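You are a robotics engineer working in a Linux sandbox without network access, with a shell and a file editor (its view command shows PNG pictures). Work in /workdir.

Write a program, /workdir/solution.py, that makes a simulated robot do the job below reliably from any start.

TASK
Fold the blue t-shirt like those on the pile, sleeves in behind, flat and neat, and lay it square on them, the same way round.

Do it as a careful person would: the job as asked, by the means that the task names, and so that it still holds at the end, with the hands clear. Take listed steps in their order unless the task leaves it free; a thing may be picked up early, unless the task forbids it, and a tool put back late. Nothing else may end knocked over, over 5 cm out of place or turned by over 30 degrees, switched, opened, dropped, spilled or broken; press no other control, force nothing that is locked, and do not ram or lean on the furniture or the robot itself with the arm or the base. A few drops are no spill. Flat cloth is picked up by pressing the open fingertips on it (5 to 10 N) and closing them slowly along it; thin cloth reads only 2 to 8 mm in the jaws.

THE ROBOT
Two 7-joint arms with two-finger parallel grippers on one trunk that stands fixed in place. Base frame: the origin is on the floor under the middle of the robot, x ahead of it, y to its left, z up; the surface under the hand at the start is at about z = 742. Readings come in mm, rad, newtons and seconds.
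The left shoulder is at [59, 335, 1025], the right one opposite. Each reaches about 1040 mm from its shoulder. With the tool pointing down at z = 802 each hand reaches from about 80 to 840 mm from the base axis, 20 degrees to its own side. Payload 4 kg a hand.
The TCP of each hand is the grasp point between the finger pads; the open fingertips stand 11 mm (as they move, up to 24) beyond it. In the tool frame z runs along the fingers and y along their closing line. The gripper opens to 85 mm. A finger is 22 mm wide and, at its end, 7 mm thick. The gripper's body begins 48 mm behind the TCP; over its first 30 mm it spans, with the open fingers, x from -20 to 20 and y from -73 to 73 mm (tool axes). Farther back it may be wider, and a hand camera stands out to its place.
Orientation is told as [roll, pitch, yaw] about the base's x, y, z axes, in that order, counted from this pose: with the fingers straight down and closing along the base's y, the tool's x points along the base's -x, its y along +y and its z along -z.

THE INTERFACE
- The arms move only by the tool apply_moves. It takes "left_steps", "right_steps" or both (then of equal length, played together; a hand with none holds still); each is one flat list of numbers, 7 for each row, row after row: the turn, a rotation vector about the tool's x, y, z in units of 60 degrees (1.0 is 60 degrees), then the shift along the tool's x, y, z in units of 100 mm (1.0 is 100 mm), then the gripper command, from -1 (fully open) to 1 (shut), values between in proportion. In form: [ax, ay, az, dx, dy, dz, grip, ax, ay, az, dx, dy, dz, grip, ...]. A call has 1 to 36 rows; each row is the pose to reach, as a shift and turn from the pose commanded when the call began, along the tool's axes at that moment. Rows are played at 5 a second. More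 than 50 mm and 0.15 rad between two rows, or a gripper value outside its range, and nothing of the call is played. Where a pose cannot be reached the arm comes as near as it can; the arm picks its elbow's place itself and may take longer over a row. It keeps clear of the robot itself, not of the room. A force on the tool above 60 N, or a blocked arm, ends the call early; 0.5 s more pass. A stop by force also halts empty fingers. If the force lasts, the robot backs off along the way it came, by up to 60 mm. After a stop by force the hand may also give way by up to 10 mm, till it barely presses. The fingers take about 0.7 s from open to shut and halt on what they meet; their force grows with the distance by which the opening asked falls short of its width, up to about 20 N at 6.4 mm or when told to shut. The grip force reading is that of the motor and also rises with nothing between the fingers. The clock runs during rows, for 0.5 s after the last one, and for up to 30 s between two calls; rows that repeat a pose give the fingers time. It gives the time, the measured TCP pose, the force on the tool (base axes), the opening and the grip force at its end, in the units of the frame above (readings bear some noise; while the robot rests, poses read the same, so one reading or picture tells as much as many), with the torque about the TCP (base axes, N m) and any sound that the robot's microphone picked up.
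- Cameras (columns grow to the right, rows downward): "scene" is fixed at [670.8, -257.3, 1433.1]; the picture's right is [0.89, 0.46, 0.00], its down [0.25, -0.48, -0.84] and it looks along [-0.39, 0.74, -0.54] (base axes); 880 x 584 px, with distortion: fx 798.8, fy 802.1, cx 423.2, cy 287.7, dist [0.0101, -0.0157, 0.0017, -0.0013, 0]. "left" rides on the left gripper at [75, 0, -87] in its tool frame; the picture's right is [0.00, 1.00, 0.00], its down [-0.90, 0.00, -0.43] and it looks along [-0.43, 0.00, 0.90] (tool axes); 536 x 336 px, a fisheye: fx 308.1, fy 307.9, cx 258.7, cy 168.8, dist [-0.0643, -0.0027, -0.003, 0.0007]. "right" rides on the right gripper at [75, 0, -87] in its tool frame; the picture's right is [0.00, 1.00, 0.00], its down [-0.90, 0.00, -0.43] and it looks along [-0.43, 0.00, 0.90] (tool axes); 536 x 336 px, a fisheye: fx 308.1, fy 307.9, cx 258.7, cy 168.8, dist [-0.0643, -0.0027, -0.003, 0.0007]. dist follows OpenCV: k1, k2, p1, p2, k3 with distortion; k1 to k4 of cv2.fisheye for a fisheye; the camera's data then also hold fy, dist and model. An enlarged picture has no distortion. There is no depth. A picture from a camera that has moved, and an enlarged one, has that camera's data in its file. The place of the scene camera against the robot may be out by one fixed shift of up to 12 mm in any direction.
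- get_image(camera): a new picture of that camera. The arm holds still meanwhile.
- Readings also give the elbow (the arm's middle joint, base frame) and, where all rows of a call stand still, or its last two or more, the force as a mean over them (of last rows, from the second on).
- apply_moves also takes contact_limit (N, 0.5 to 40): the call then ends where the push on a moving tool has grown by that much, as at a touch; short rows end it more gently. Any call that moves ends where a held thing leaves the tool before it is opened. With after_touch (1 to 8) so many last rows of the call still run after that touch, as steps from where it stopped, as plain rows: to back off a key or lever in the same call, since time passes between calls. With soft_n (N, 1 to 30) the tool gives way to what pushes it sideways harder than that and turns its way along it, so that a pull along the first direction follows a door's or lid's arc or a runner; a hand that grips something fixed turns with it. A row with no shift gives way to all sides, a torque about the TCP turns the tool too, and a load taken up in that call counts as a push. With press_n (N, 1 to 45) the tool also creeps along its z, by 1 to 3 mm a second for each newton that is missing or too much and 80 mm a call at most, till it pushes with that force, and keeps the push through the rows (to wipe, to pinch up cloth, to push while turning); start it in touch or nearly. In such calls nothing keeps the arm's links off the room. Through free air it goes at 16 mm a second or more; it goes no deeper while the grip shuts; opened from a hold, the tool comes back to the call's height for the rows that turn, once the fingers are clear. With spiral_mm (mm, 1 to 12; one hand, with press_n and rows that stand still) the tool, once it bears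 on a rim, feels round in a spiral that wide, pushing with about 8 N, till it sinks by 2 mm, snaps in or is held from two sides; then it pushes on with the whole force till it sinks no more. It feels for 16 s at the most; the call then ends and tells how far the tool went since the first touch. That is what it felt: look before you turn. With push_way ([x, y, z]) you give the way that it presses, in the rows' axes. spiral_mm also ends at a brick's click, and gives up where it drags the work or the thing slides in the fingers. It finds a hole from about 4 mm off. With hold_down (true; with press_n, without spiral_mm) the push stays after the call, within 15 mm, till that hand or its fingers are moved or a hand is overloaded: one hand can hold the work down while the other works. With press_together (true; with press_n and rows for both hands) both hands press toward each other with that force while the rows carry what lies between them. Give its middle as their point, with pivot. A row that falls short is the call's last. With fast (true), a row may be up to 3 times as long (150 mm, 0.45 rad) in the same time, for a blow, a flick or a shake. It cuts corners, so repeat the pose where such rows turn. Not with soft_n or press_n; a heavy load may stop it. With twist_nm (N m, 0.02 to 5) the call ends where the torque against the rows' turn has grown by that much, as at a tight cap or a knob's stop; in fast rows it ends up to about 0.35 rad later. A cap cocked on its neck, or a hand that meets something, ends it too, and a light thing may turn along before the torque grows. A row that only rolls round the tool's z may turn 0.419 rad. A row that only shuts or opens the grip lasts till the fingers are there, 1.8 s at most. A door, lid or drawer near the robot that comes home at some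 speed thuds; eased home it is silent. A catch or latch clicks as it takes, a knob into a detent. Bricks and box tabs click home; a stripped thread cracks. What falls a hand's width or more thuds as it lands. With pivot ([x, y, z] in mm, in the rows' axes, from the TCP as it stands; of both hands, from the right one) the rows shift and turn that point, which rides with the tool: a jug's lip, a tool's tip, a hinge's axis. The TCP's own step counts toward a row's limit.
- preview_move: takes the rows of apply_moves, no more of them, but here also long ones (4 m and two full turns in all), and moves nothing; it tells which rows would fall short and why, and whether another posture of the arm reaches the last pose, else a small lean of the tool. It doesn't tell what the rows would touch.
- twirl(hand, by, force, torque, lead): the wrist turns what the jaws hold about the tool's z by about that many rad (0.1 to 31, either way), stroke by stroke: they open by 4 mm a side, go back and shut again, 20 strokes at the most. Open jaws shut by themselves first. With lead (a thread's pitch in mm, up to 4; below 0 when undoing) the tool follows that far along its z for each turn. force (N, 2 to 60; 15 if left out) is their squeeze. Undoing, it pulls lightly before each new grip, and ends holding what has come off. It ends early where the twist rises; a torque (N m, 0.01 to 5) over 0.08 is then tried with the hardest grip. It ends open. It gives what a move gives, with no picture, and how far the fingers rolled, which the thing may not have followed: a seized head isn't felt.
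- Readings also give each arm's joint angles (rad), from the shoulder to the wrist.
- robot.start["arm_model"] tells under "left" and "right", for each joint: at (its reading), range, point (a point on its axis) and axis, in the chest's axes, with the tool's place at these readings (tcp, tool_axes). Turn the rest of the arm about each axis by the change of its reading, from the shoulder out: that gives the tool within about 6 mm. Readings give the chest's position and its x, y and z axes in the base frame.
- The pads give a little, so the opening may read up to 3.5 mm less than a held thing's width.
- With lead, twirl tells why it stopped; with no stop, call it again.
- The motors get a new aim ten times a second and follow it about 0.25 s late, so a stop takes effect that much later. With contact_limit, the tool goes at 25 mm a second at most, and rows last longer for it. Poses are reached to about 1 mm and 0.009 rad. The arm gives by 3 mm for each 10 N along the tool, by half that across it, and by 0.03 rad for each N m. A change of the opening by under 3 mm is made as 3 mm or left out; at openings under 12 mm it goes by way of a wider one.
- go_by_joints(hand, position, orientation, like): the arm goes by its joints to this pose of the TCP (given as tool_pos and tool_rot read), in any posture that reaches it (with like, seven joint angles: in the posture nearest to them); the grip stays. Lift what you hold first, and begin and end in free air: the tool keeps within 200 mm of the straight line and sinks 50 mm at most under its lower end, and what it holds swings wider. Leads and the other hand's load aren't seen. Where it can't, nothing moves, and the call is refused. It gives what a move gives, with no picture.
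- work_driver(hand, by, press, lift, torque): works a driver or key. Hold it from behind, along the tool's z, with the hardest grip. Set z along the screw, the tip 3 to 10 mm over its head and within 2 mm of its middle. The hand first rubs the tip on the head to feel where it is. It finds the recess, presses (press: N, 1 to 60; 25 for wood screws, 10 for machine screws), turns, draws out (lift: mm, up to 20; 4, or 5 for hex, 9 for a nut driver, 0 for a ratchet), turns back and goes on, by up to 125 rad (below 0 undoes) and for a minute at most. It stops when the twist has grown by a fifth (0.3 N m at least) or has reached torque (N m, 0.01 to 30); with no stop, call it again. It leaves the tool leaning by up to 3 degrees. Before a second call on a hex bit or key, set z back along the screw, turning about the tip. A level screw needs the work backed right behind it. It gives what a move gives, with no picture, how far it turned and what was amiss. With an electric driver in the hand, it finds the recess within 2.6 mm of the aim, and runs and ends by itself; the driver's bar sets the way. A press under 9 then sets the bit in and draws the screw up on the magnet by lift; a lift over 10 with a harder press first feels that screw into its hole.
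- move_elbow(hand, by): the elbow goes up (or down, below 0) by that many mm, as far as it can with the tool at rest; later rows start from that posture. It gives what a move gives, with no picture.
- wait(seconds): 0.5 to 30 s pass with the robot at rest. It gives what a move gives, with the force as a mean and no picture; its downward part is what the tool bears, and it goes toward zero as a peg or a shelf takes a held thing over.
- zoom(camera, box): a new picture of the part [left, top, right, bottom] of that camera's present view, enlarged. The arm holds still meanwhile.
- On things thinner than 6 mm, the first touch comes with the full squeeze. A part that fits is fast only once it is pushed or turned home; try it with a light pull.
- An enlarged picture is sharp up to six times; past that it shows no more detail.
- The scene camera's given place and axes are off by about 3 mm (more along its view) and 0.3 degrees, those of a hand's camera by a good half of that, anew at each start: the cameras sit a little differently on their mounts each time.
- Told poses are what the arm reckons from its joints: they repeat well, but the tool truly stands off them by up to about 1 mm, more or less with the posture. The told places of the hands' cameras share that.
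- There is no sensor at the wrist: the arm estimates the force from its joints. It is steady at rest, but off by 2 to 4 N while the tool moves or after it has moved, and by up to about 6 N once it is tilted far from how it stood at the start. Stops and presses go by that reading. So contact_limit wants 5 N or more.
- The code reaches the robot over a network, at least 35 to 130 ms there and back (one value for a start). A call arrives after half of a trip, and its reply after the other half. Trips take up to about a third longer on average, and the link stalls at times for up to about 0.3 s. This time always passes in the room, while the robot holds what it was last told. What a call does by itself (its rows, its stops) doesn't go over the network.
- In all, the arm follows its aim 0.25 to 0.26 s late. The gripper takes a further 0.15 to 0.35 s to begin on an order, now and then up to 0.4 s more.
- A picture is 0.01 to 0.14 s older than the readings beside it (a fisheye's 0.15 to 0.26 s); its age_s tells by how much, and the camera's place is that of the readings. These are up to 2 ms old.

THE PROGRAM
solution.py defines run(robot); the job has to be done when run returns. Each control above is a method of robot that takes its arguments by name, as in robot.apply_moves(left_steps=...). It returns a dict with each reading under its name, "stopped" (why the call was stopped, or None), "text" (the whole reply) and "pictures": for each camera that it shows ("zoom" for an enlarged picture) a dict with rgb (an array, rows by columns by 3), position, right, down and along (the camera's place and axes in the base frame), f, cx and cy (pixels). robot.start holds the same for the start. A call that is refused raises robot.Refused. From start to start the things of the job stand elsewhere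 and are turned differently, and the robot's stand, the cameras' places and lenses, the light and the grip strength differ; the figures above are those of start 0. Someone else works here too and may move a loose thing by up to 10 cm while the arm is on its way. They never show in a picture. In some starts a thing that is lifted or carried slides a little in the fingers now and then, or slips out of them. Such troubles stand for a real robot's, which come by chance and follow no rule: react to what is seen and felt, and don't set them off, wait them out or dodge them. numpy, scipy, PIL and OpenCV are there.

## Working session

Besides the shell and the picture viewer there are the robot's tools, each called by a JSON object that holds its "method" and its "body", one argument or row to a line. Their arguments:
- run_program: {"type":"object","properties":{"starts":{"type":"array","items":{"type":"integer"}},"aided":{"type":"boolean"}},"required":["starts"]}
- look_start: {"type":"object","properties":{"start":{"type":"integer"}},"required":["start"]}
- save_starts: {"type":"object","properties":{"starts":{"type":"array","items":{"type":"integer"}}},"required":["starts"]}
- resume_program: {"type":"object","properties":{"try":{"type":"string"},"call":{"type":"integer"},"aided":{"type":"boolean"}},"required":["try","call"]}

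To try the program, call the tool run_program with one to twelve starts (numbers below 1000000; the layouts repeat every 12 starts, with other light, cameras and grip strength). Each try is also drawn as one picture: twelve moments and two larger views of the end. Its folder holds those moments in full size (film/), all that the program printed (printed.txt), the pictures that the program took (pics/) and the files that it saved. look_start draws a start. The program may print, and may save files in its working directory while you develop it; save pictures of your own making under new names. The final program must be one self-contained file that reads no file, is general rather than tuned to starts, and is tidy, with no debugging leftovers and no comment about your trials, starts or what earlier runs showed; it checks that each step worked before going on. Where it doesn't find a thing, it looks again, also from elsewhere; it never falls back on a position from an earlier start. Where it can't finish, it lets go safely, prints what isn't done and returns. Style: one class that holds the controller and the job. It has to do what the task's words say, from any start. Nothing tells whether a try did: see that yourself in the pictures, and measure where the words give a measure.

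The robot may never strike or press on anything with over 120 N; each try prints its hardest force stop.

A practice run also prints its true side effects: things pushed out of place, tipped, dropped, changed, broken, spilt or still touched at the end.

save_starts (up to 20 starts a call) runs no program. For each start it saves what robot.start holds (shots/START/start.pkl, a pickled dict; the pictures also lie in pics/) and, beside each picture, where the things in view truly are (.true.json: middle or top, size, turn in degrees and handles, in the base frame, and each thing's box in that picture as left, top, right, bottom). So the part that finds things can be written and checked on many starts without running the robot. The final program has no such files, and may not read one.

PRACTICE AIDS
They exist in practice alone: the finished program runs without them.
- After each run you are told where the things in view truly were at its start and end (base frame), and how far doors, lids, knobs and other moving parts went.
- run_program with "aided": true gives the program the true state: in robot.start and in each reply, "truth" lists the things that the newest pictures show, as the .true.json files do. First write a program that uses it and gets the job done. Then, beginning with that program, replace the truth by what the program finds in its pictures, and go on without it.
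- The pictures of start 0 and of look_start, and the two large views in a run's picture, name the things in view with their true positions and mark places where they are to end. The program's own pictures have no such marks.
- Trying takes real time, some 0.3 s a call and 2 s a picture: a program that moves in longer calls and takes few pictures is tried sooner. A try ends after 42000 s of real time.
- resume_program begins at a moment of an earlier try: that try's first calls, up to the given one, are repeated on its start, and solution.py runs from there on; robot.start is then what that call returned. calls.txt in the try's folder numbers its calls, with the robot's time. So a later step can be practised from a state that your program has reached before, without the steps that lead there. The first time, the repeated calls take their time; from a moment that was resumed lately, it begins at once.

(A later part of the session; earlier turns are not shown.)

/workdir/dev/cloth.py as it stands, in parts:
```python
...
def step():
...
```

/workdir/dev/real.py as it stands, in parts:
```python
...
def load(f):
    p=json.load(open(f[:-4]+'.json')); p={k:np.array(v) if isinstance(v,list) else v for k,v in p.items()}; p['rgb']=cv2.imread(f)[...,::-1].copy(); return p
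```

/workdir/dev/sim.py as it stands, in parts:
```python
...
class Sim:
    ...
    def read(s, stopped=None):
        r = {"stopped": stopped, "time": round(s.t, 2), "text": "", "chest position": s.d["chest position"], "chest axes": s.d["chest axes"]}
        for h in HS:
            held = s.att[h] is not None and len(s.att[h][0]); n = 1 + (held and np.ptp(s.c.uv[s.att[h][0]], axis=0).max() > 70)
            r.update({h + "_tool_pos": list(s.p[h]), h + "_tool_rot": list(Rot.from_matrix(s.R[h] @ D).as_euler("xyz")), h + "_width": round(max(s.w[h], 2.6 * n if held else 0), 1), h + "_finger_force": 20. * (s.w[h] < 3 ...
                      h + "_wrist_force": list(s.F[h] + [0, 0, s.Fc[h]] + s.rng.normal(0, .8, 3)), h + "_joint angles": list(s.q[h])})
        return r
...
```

View /workdir/v/s.png

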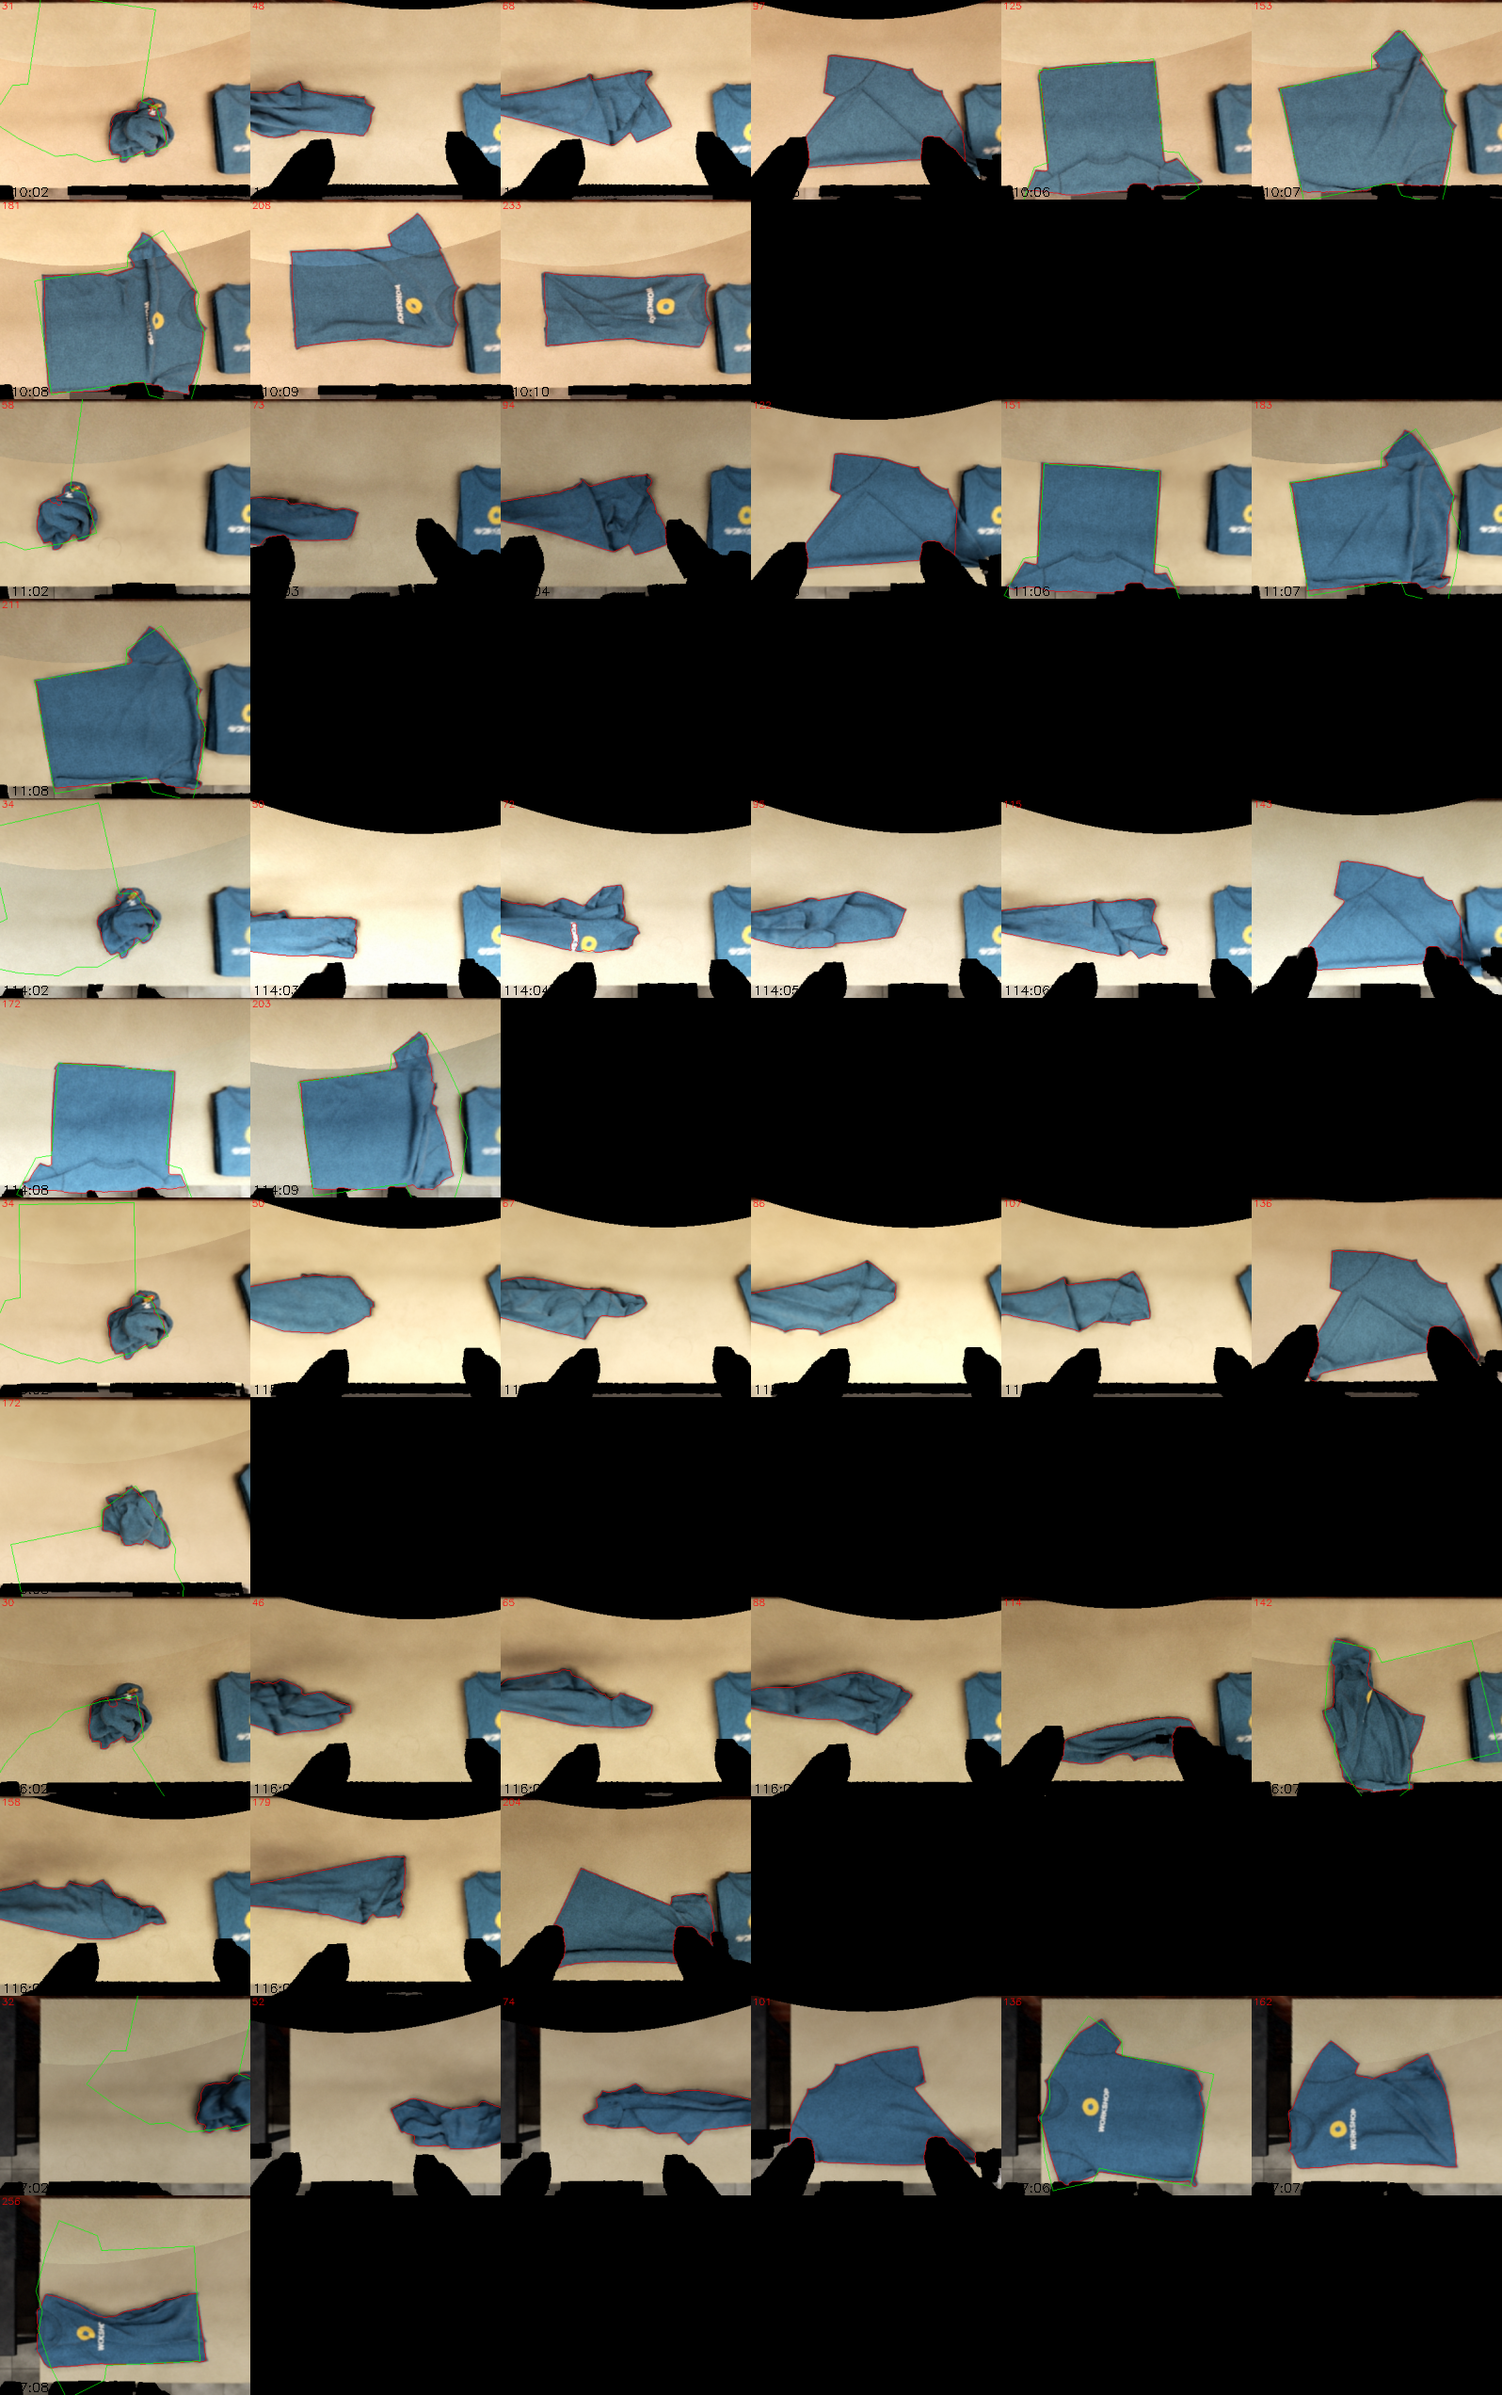

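```bash
cd /workdir; grep -n -A12 "push_pile" runs/010_start111/log.txt | cut -c1-150 | head -24; echo; sed -n '/t=10[0-9]/,$p' runs/010_start117/log.txt | grep -v truth | cut -c1-230 | head -75; tail -3 runs/010_start117/calls.txt | cut -c1-300; ls runs/010_start117
```

```text
14:[133 t=26.0] > push_pile [546, -115] 0.0
15-[151 t=29.9]   mv l[546, 346, 787, 89, 0, -12, 85] F0,-1 w85.1 r[495, -388, 1290, 0, 14, 0, 85] F0,-0 w85.1  
16-[159 t=31.9]   mv l[546, 346, 752, 89, 0, -12, 85] F0,2 w85.1  
17-[195 t=35.6]   mv l[546, 56, 752, 89, 0, -12, 85] F0,-0 w85.1  
18-[204 t=36.9]   mv l[546, 56, 922, 89, 0, -12, 85] F-0,-2 w85.1  
19-[225 t=40.1]   mv l[495, 305, 1290, 0, 14, 0, 85] F1,0 w85.1 r[566, -114, 1310, 0, 21, 0, 85] F-0,3 w85.1  
20-[237 t=41.2]   truth {'centre': [512, 587, 783], 'own_corners': [[383, 649, 744], [515, 606, 743], [416, 522, 745], [454, 675, 743]], 'neck': [650,
21-[237 t=41.2] pile [589, -111] -4.29 [350, 272] 772.0
22-[255 t=44.6]   mv r[803, -111, 787, 0, 12, 0, 85] F0,0 w85.1  
23-[272 t=47.7]   mv r[803, -111, 752, 0, 12, 0, 85] F-1,-0 w85.1  
24-[285 t=49.1]   mv r[756, -111, 752, 0, 12, 0, 85] F0,0 w85.1  
25-[291 t=50.3]   mv r[756, -111, 922, 0, 12, 0, 85] F0,-2 w85.1  
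26-[303 t=52.9]   mv r[566, -111, 1310, 0, 21, 0, 85] F1,0 w85.1  

[2460 t=100.8] see 5 area 213 ring False None
[2460 t=100.8] > pinch {'l': [823, -142, 748, -23, 33, -14]}
[2549 t=104.1]   mv l[823, -142, 747, -23, 33, -14, 40] F-3,4 w39.9  
[2573 t=104.9]   mv l[823, -142, 746, -23, 33, -14, 40] F-4,4 w39.9  
[2597 t=105.7]   mv l[823, -142, 744, -23, 33, -14, 40] F-3,6 w39.9  
[2791 t=112.0]   mv l[823, -142, 754, -23, 33, -14, 0] F-3,-2 w3.6  
[2791 t=112.0] > hang 720
[2932 t=116.6]   mv l[848, 254, 1462, 38, 0, 0, 0] F-5,3 w3.6 r[848, -239, 1462, 126, 0, 0, 0] F-2,-0 w3.6  
[2975 t=118.1]   mv l[848, 265, 1462, 38, 0, 0, 0] F-5,1 w3.6 r[848, -250, 1462, 126, 0, 0, 0] F-1,2 w3.6  
[3001 t=119.0]   mv l[848, 276, 1462, 38, 0, 0, 0] F-7,2 w3.6 r[848, -261, 1462, 126, 0, 0, 0] F-0,2 w3.6  
[3001 t=119.0] > lay_out 530.97 690.0 295.0
[3158 t=124.5]   mv l[295, 272, 752, 38, 0, 0, 0] F-1,-1 w3.6 r[295, -257, 752, 126, 0, 0, 0] F1,3 w3.6  
[3218 t=128.9]   mv l[425, 197, 1290, 0, 14, 0, 85] F-1,-1 w84.9 r[520, -182, 1290, 0, 35, 0, 85] F-2,2 w85.2  
[3218 t=128.9]   mv l[425, 197, 1290, 0, 14, 0, 85] F-1,-1 w84.9 r[520, -182, 1290, 0, 35, 0, 85] F-2,2 w85.2  
[3238 t=135.8] see 6 area 312 ring True [[593, 149], 82.34]
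[3238 t=135.8] fit [499, -295] 78.5 0.92
[3239 t=135.8] part [369, -269, 82] 3.0 [473, 321] 154.65
[3239 t=135.8] > tuck_near_side {'l': [473, 321, 742, 82, 0, 0], 'r': [369, -268, 742, 82, 0, 0]}
[3239 t=135.8] > pinch {'l': [473, 321, 742, 82, 0, 0], 'r': [369, -268, 742, 82, 0, 0]}
[3264 t=139.6]   mv l[473, 321, 741, 82, 0, 0, 32] F0,9 w32.4 r[369, -268, 741, 82, 0, 0, 32] F-1,10 w32.7  
[3478 t=145.9]   mv l[473, 321, 751, 82, 0, 0, 0] F-0,-2 w3.6 r[369, -268, 751, 82, 0, 0, 0] F-1,1 w2.1  
[3478 t=145.9] > hang 540
[3595 t=150.3]   mv l[892, 307, 1282, 92, 0, 0, 0] F-5,2 w3.6 r[892, -292, 1282, 92, 0, 0, 0] F-1,-0 w2.1  
[3629 t=151.9]   mv l[892, 312, 1282, 92, 0, 0, 0] F-5,1 w3.6 r[892, -297, 1282, 92, 0, 0, 0] F-1,0 w2.1  
[3629 t=151.9] > lay_out 610.0 500 355
[3741 t=156.1]   mv l[355, 312, 752, 92, 0, 0, 0] F-1,-0 w3.3 r[355, -297, 752, 92, 0, 0, 0] F-1,3 w2.1  
[3808 t=160.5]   mv l[425, 197, 1290, 0, 14, 0, 85] F0,-0 w85.2 r[520, -182, 1290, 0, 35, 0, 85] F-2,-0 w85.2  
[3808 t=160.5] > tuck_far_side
[3814 t=161.6] see 7 area 253 ring True [[504, 168], 93.26]
[3814 t=161.6] > pinch {'l': [634, 318, 742, -89, 0, 0], 'r': [643, -262, 742, 90, 0, 0]}
[3843 t=165.5]   mv l[634, 318, 741, -89, 0, 0, 32] F0,7 w31.5 r[643, -262, 741, 90, 0, 0, 32] F-0,7 w32.4  
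[4056 t=172.2]   mv l[634, 318, 751, -89, 0, 0, 0] F-1,-2 w2.4 r[643, -262, 751, 90, 0, 0, 0] F-2,1 w2.1  
[4180 t=176.5]   mv l[626, 320, 756, -89, 0, 0, 0] F-0,-1 w2.4 r[635, -265, 756, 90, 0, 0, 0] F-1,4 w2.4  
[4251 t=181.0]   mv l[425, 197, 1290, 0, 14, 0, 85] F-0,-1 w85.2 r[520, -182, 1290, 0, 35, 0, 85] F-1,-0 w85.2  
[4251 t=181.0] > lay_on_pile
[4260 t=184.3]   mv r[552, -504, 1303, 0, 27, 0, 85] F-2,2 w85.2 ('CUT', None, ['row 5 (row 5: joint 1 at its end (1 is at the shoulder); short by 52.0 mm and 0.0 rad)']) 
[4271 t=188.0]   mv l[425, 190, 1290, 0, 14, 0, 85] F-1,0 w85.2 r[520, -190, 1290, 0, 35, 0, 85] F-1,3 w85.2  
[4277 t=189.1] pile [552, -705] -0.01 [351, 272] 776.0
[4285 t=192.4]   mv r[547, -509, 1301, 0, 27, 0, 85] F-1,2 w85.2 ('CUT', None, ['row 5 (row 5: joint 1 at its end (1 is at the shoulder); short by 56.0 mm and 0.035 rad)']) 
[4293 t=194.4]   mv r[548, -512, 1302, 0, 27, 0, 85] F-0,2 w85.2 ('CUT', None, ['row 1 (row 1: joint 1 at its end (1 is at the shoulder); short by 51.0 mm and 0.017 rad)']) 
[4299 t=195.5] pile [552, -704] 0.0 [351, 272] 776.0
[4299 t=195.5] TROUBLE in measure_pile the pile is not in view
[4306 t=198.0]   mv l[440, 257, 1288, 0, 16, 0, 85] F-1,-0 w85.2 r[548, -514, 1301, 0, 27, 0, 85] F0,2 w85.2 ('CUT', None, ['row 1 (row 1: joint 1 at its end (1 is at the shoulder); short by 15.0 mm and 0.035 rad)']) 
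[4315 t=199.1] pile [554, -699] -0.01 [351, 272] 785.0
[4319 t=200.5]   mv r[548, -514, 1301, 0, 27, 0, 85] F0,2 w85.2 ('CUT', None, ['row 1 (row 1: joint 1 at its end (1 is at the shoulder); short by 68.0 mm and 0.017 rad)']) 
[4325 t=202.5]   mv r[548, -514, 1301, 0, 27, 0, 85] F0,2 w85.2 ('CUT', None, ['row 1 (row 1: joint 1 at its end (1 is at the shoulder); short by 49.0 mm and 0.017 rad)']) 
[4329 t=203.5] pile [554, -702] -0.0 [351, 272] 785.0
[4330 t=203.5] TROUBLE in measure_pile the pile is not in view
[4341 t=207.1]   mv l[520, 200, 1290, 0, 35, 0, 85] F-4,0 w85.2 r[425, -200, 1290, 0, 14, 0, 85] F-2,1 w85.2  
[4347 t=208.2] pile [553, -691] -0.7 [351, 272] 792.0
[4355 t=211.2]   mv r[504, -514, 1300, 0, 21, -1, 85] F1,1 w85.2 ('CUT', None, ['row 5 (row 5: joint 1, 6 at its end (1 is at the shoulder); short by 51.0 mm and 0.035 rad)']) 
[4363 t=213.2]   mv r[506, -516, 1299, 0, 21, -1, 85] F-0,2 w85.2 ('CUT', None, ['row 1 (row 1: joint 1, 6 at its end (1 is at the shoulder); short by 54.0 mm and 0.052 rad)']) 
[4368 t=214.3] pile [554, -699] -0.77 [351, 272] 792.0
[4369 t=214.3] pile [551, -699] 0.18 [334, 262] 798.0
[4369 t=214.3] pile [551, -699] 0.18 [334, 262] 798.0
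[4369 t=214.3] > push_pile [450, -495] 0.0
[4374 t=216.1]   mv r[507, -529, 1284, -3, 21, -2, 85] F-0,1 w85.2 ('CUT', None, ['row 1 (row 1: joint 1, 6 at its end (1 is at the shoulder); short by 42.0 mm and 0.14 rad)']) 
[4384 t=218.6]   mv r[508, -528, 781, -3, 20, -3, 85] F0,5 w85.5 ('CUT', "stopped in row 7 (right hand): the force on the tool changed by as much as was asked; the commanded pose now lies on the row's line, as far along as the too
[4390 t=219.7]   mv r[508, -528, 948, -3, 20, -3, 85] F-2,0 w85.2  
[4395 t=220.9]   mv r[533, -602, 1095, -2, 21, -1, 85] F-2,1 w85.2 ('CUT', None, ['row 3 (row 3: joint 1 at its end (1 is at the shoulder); short by 42.0 mm and 0.0 rad)']) 
[4400 t=222.0] pile [565, -669] 6.56 [334, 262] 798.0
[4403 t=223.0]   mv r[533, -601, 1095, -2, 21, -1, 85] F-1,2 w85.2 ('CUT', None, ['row 1 (row 1: joint 1 at its end (1 is at the shoulder); short by 35.0 mm and 0.192 rad)']) 
[4412 t=225.0]   mv r[536, -602, 781, -2, 21, -1, 85] F-1,8 w86.1 ('CUT', 'stopped in row 5 (right hand): the force on the tool passed its limit at 60 N (the readings are from after the stop); the commanded pose is now the measure
[4418 t=226.1]   mv r[537, -602, 941, -2, 21, -1, 85] F-1,2 w85.2 ('CUT', 'stopped in row 2 (right hand): the held thing left the tool; the commanded pose is now the measured one', []) 
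[4421 t=227.2]   mv r[545, -610, 995, -1, 21, -1, 85] F-1,3 w85.2 ('CUT', None, ['row 1 (row 1: joint 1 at its end (1 is at the shoulder); short by 21.0 mm and 0.0 rad)']) 
[4427 t=228.2] pile [565, -672] 7.05 [334, 262] 798.0
[4429 t=229.2]   mv r[546, -611, 995, -2, 21, -1, 85] F0,3 w85.2 ('CUT', None, ['row 1 (row 1: joint 1 at its end (1 is at the shoulder); short by 29.0 mm and 0.192 rad)']) 
[4436 t=231.4]   mv r[546, -609, 879, -2, 21, -1, 85] F-2,2 w85.2 ('CUT', None, ['row 2 (row 2: joint 1 at its end (1 is at the shoulder); short by 47.0 mm and 0.0 rad)']) 
[4440 t=233.0]   mv r[546, -609, 948, -2, 21, -1, 85] F-1,0 w85.2  
[4442 t=233.8]   mv r[550, -613, 977, -2, 21, -1, 85] F-3,2 w85.2 ('CUT', None, ['row 1 (row 1: joint 1 at its end (1 is at the shoulder); short by 43.0 mm and 0.017 rad)']) 
[4450 t=234.9] pile [565, -672] 7.21 [334, 262] 798.0
[4454 t=236.6]   mv r[550, -613, 978, -2, 21, -1, 85] F-2,1 w85.2 ('CUT', None, ['row 1 (row 1: joint 1 at its end (1 is at the shoulder); short by 29.0 mm and 0.192 rad)']) 
[4457 t=237.8]   mv r[551, -612, 892, -1, 21, -2, 85] F-1,2 w85.2 ('CUT', None, ['row 2 (row 2: joint 1 at its end (1 is at the shoulder); short by 65.0 mm and 0.0 rad)']) 
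[4460 t=238.6]   mv r[551, -612, 948, -1, 21, -2, 85] F-1,1 w85.2  
[4462 t=239.4]   mv r[554, -613, 962, -1, 21, -2, 85] F-1,2 w85.2 ('CUT', None, ['row 1 (row 1: joint 1 at its end (1 is at the shoulder); short by 60.0 mm and 0.0 rad)']) 
139 255.7 s wait
140 255.8 s get_image
141 255.9 s get_image
calls.txt
film
film.png
log.txt
pics
printed.txt
solution.py
top_01.png
top_02.png
top_03.png
top_04.png
top_05.png
top_06.png
top_07.png
top_08.png
```

```bash
cd /workdir; python3 - <<'E'
import json,glob
for n in range(12):
    seen={}
    for f in glob.glob(f'shots/{n}/**/*.true.json',recursive=True):
        d=json.load(open(f)); d=d if isinstance(d,list) else d.get('things',d)
        for t in d: seen[t['name']]=([round(x) for x in t.get('centre',t.get('top',[0]))],t.get('size'))
    print(n,seen)
E
cat dev/kin.py
```

```text
0 {'blue t-shirt': ([573, 462, 783], None), 'folded blue t-shirt': ([534, 30, 751], [286.0, 372.0, 20.0])}
1 {'blue t-shirt': ([438, -415, 783], None)}
2 {'blue t-shirt': ([411, 185, 783], None), 'folded blue t-shirt': ([433, -250, 751], [286.0, 372.0, 20.0])}
3 {'blue t-shirt': ([512, 587, 783], None), 'folded blue t-shirt': ([548, 146, 751], [286.0, 372.0, 20.0])}
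4 {'blue t-shirt': ([495, -110, 783], None)}
5 {'blue t-shirt': ([557, 566, 783], None), 'folded blue t-shirt': ([585, 146, 751], [286.0, 372.0, 20.0])}
6 {'blue t-shirt': ([585, 144, 783], None), 'folded blue t-shirt': ([561, -340, 751], [286.0, 372.0, 20.0])}
7 {'blue t-shirt': ([421, -10, 783], None), 'folded blue t-shirt': ([522, -581, 751], [286.0, 372.0, 20.0])}
8 {'blue t-shirt': ([454, 178, 783], None)}
9 {'blue t-shirt': ([598, -402, 783], None), 'folded blue t-shirt': ([559, -716, 751], [286.0, 372.0, 20.0])}
10 {'blue t-shirt': ([620, 142, 783], None), 'folded blue t-shirt': ([637, -279, 751], [286.0, 372.0, 20.0])}
11 {'blue t-shirt': ([528, 592, 783], None), 'folded blue t-shirt': ([568, 156, 751], [286.0, 372.0, 20.0])}
import numpy as np
from scipy.spatial.transform import Rotation as Rot
class Arm:
    def __init__(s, model, chest):
        s.at = np.array(model["at"]); s.lo, s.hi = np.array(model["range"]).T
        s.point = np.array(model["point"]) + chest; s.axis = np.array(model["axis"])
        s.axis /= np.linalg.norm(s.axis, axis=1)[:, None]
        s.tcp = np.array(model["tcp"]) + chest; s.R = np.array(model["tool_axes"]).T
        s.K = np.array([np.cross(np.eye(3), a) for a in s.axis]); s.K2 = s.K @ s.K
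    def fk(s, q):
        d = q - s.at
        E = np.eye(3) + np.sin(d)[:, None, None] * s.K + (1 - np.cos(d))[:, None, None] * s.K2
        R, t = np.eye(3), np.zeros(3); P = np.empty((7, 3)); A = np.empty((7, 3))
        for i in range(7):
            P[i] = R @ s.point[i] + t; A[i] = R @ s.axis[i]
            R = R @ E[i]; t = P[i] - R @ s.point[i]
        return R @ s.tcp + t, R @ s.R, P, A
    def ik(s, p, R, q, margin=0.03, iters=60):
        q = np.array(q, float)
        for _ in range(iters):
            p1, R1, P, A = s.fk(q)
            e = np.r_[(p - p1) / 300, Rot.from_matrix(R @ R1.T).as_rotvec()]
            n = np.linalg.norm(e)
            if n < 1e-3: break
            J = np.vstack([np.cross(A, p1 - P).T / 300, A.T])
            dq = J.T @ np.linalg.solve(J @ J.T + 1e-3 * np.eye(6), e * min(1, 0.5 / n))
            q = np.clip(q + dq, s.lo + margin, s.hi - margin)
        return q, n
```

```bash
cd /workdir; grep -l -i "joint" runs/*/printed.txt runs/*/log.txt | head; head -12 runs/006_start7/printed.txt | cut -c1-260; grep -c go_by runs/010*/calls.txt; python3 - <<'E'
import json,glob
f=sorted(glob.glob('runs/010_start117/pics/*.json'))
print(len(f)); print(open(f[3]).read()[:600])
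import pickle
d=pickle.load(open('shots/9/start.pkl','rb'))
print(d['arm_model']['right']['range'], d['arm_model']['right']['axis'][0])
E
```

```text
runs/002_start2/printed.txt
runs/004_start4/printed.txt
runs/004_start7/printed.txt
runs/006_start19/log.txt
runs/006_start31/log.txt
runs/006_start67/log.txt
runs/010_start117/log.txt
runs/010_start110/calls.txt:2
runs/010_start111/calls.txt:2
runs/010_start114/calls.txt:2
runs/010_start115/calls.txt:3
runs/010_start116/calls.txt:2
runs/010_start117/calls.txt:3
39
{"position": [385.7, 191.5, 1405.5], "right": [-0.0064, -0.9996, 0.0279], "down": [-0.9919, 0.0098, 0.1265], "along": [-0.1267, -0.0269, -0.9916], "f": 308.1, "cx": 258.7, "cy": 168.8, "fy": 307.9, "dist": [-0.0643, -0.0027, -0.003, 0.0007], "model": "fisheye", "age_s": 0.181}
[[-3.05433, 3.05433], [-2.19911, 2.19911], [-3.05433, 3.05433], [0.03491, 2.53073], [-3.05433, 3.05433], [-2.04204, 2.04204], [-3.05433, 3.05433]] [0.0, 0.0, 1.0]
```

```bash
cd /workdir; grep -i "joint" runs/006_start19/log.txt runs/006_start31/log.txt runs/006_start67/log.txt | cut -c1-330 | head -8; grep -i "joint" runs/004_start7/printed.txt | cut -c1-300 | head -20; grep -n -B2 -A2 go_by runs/010_start115/calls.txt runs/010_start117/calls.txt | tail -24; sed -n '/t=1[45][0-9]/,/t=18/p' runs/010_start115/log.txt | cut -c1-200 | head -24
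```

```text
runs/006_start19/log.txt:[  1623s t=64.4] go n=9 dt=2.3 err [0. 0. 0.] [0. 0. 0.] | l:[672, 142, 1266] F[-0.3, -0.5, 0.4] w45.2 g0.1 r:[669, -144, 1266] F[-1.0, -0.2, -2.2] w45.6 g0.2 None [('left hand out of reach, approached as far as the arm can', 'row 5 (row 5: joint 4 at its end (1 is at the shoulder); short by 16.0 mm and 
runs/006_start31/log.txt:[  1472s t=56.5] go n=5 dt=3.2 err [0. 0. 0.] [0. 0. 0.] | l:[713, 289, 1072] F[-2.1, 1.6, -2.7] w0.0 g17.6 r:[704, -340, 1070] F[0.1, -0.1, -2.7] w2.8 g29.2 None [('left hand out of reach, approached as far as the arm can', 'row 2 (row 2: joint 4, 6 at its end (1 is at the shoulder); short by 27.0 mm an
runs/006_start31/log.txt:[  1517s t=57.5] go n=3 dt=1.0 err [0. 0. 0.] [0. 0. 0.] | l:[713, 289, 1072] F[-1.7, 0.9, -2.7] w0.0 g17.7 r:[704, -340, 1072] F[0.5, 0.0, -3.3] w2.8 g29.0 None [('left hand out of reach, approached as far as the arm can', 'row 1 (row 1: joint 4, 6 at its end (1 is at the shoulder); short by 78.0 mm and
runs/006_start31/log.txt:[  1544s t=58.5] go n=3 dt=1.0 err [0. 0. 0.] [0. 0. 0.] | l:[713, 289, 1072] F[-1.7, 0.9, -2.8] w0.0 g17.6 r:[704, -340, 1073] F[0.8, -0.3, -3.4] w2.8 g28.7 None [('left hand out of reach, approached as far as the arm can', 'row 1 (row 1: joint 4, 6 at its end (1 is at the shoulder); short by 79.0 mm an
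runs/006_start31/log.txt:[  1566s t=59.3] go n=3 dt=0.8 err [0. 0. 0.] [0. 0. 0.] | l:[713, 289, 1072] F[-1.7, 0.8, -2.8] w0.0 g18.0 r:[705, -340, 1075] F[0.7, -0.5, -3.5] w2.8 g29.6 None [('left hand out of reach, approached as far as the arm can', 'row 1 (row 1: joint 4, 6 at its end (1 is at the shoulder); short by 80.0 mm an
runs/006_start31/log.txt:[  1589s t=60.3] go n=3 dt=1.0 err [0. 0. 0.] [0. 0. 0.] | l:[713, 289, 1072] F[-1.8, 1.0, -2.9] w0.0 g17.8 r:[705, -341, 1078] F[1.0, -0.3, -3.5] w2.8 g28.8 None [('left hand out of reach, approached as far as the arm can', 'row 1 (row 1: joint 4, 6 at its end (1 is at the shoulder); short by 82.0 mm an
runs/006_start31/log.txt:[  1611s t=61.2] go n=4 dt=0.9 err [0. 0. 0.] [0. 0. 0.] | l:[713, 290, 1073] F[-1.6, 0.8, -3.0] w0.0 g17.8 r:[705, -342, 1079] F[0.4, -0.3, -3.1] w2.8 g29.2 None [('left hand out of reach, approached as far as the arm can', 'row 1 (row 1: joint 4, 6 at its end (1 is at the shoulder); short by 62.0 mm an
runs/006_start67/log.txt:[  1633s t=56.2] go n=6 dt=3.3 err [0. 0. 0.] [0. 0. 0.] | l:[696, 235, 1080] F[0.4, -0.6, 0.7] w0.0 g21.3 r:[698, -368, 1081] F[0.7, 0.5, -2.2] w6.1 g19.7 None [('left hand out of reach, approached as far as the arm can', 'row 3 (row 3: joint 4, 6 at its end (1 is at the shoulder); short by 26.0 mm and 
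[  1349s t=53.7] go n=17 dt=4.2 err [0. 0. 0.] [0. 0. 0.] | l:[386, 351, 834] F[1.6, -6.8, -0.8] w2.9 g29.5 r:[385, -351, 834] F[1.1, 6.8, -1.8] w7.2 g8.3 None [('left hand out of reach, approached as far as the arm can', 'row 11 (row 11: joint 4 at its end (1 is at the shoulder); short by 9.0 mm an
runs/010_start115/calls.txt:1:1 9.3 s go_by_joints
runs/010_start115/calls.txt:2:2 18.8 s go_by_joints
runs/010_start115/calls.txt-3-3 19.6 s apply_moves
runs/010_start115/calls.txt-4-4 20.6 s wait
--
runs/010_start115/calls.txt-66-66 163.0 s apply_moves
runs/010_start115/calls.txt-67-67 166.3 s apply_moves
runs/010_start115/calls.txt:68:68 170.2 s go_by_joints
runs/010_start115/calls.txt-69-69 171.2 s apply_moves
runs/010_start115/calls.txt-70-70 172.2 s wait
--
runs/010_start117/calls.txt:1:1 8.7 s go_by_joints
runs/010_start117/calls.txt:2:2 15.8 s go_by_joints
runs/010_start117/calls.txt-3-3 16.6 s apply_moves
runs/010_start117/calls.txt-4-4 17.7 s wait
--
runs/010_start117/calls.txt-49-49 124.5 s apply_moves
runs/010_start117/calls.txt-50-50 128.9 s apply_moves
runs/010_start117/calls.txt:51:51 134.7 s go_by_joints
runs/010_start117/calls.txt-52-52 135.8 s wait
runs/010_start117/calls.txt-53-53 136.1 s get_image
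[3829 t=146.7]   mv l[709, 172, 751, -1, 0, 0, 0] F-1,-1 w4.0  
[3829 t=146.7] > hang 720
[3982 t=151.3]   mv l[790, 372, 1462, 37, 0, 0, 0] F2,-6 w4.0 r[790, -286, 1462, 100, 0, 0, 0] F1,-0 w3.6  
[4006 t=152.1]   mv l[790, 383, 1462, 37, 0, 0, 0] F2,-6 w4.0 r[790, -297, 1462, 100, 0, 0, 0] F2,1 w3.6  
[4032 t=153.1]   mv l[790, 394, 1462, 37, 0, 0, 0] F1,-7 w4.0 r[790, -308, 1462, 100, 0, 0, 0] F0,2 w3.6  
[4056 t=153.9]   mv l[790, 405, 1462, 37, 0, 0, 0] F-2,-6 w4.0 r[790, -319, 1462, 100, 0, 0, 0] F2,2 w3.6  
[4080 t=154.7]   mv l[790, 416, 1462, 37, 0, 0, 0] F-2,-6 w4.0 r[790, -330, 1462, 100, 0, 0, 0] F3,0 w3.6  
[4123 t=155.9]   mv l[789, 429, 1460, 37, 66, 9, 0] F3,-7 w4.0 r[789, -341, 1462, 100, 67, -1, 0] F-2,-0 w0.0 ('CUT', 'stopped in row 1 (right hand): the held thing left the tool; the commanded pose i
[4123 t=155.9] TROUBLE in hang a move with the shirt in hand was cut short
[4123 t=155.9] TROUBLE in shake_out a move with the shirt in hand was cut short
[4188 t=158.1]   mv l[789, 429, 1460, 37, 66, 9, 0] F2,-8 w4.0 r[789, -341, 1462, 100, 67, -1, 85] F0,0 w85.1  
[4333 t=163.0]   mv l[477, 42, 1142, 37, 0, 0, 85] F0,-0 w85.1  
[4357 t=166.3]   mv l[325, 232, 1290, 0, 14, 0, 85] F-0,-2 w85.1 r[520, -147, 1290, 0, 27, 0, 85] F0,1 w85.1  
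[4370 t=171.2]   mv l[325, 232, 1290, 0, 14, 0, 85] F0,-1 w85.1 r[520, -147, 1290, 0, 27, 0, 85] F2,-0 w85.1  
[4376 t=172.2]   truth {'centre': [438, -2, 784], 'own_corners': [[533, 114, 744], [343, -24, 750], [489, 50, 822], [430, -77, 743]], 'neck': [546, 48, 773]}
[4377 t=172.2] see 8 area 41 ring False None
[4378 t=172.2] fit [119, 451] -78.11 0.18
```

```bash
cd /workdir; grep -o "stopped in row 7.*" runs/010_start117/log.txt | head -1; cat dev/ed.py; cat dev/real.py
```

```text
stopped in row 7 (right hand): the force on the tool changed by as much as was asked; the commanded pose now lies on the row's line, as far along as the tool got", []) 
class Ed:
    def __init__(s,f='/workdir/dev/core.py'): s.f=f; s.s=open(f).read()
    def rep(s,a,b,n=1):
        assert s.s.count(a)==n,(a,s.s.count(a)); s.s=s.s.replace(a,b)
    def between(s,a,b,new):
        assert s.s.count(a)==1,(a,s.s.count(a)); i=s.s.index(a); j=s.s.index(b,i+1); s.s=s.s[:i]+new+s.s[j:]
    def save(s): open(s.f,'w').write(s.s)
import sys,glob,json,numpy as np,cv2,os
sys.path.insert(0,'/workdir/dev')
def load(f):
    p=json.load(open(f[:-4]+'.json')); p={k:np.array(v) if isinstance(v,list) else v for k,v in p.items()}; p['rgb']=cv2.imread(f)[...,::-1].copy(); return p
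```

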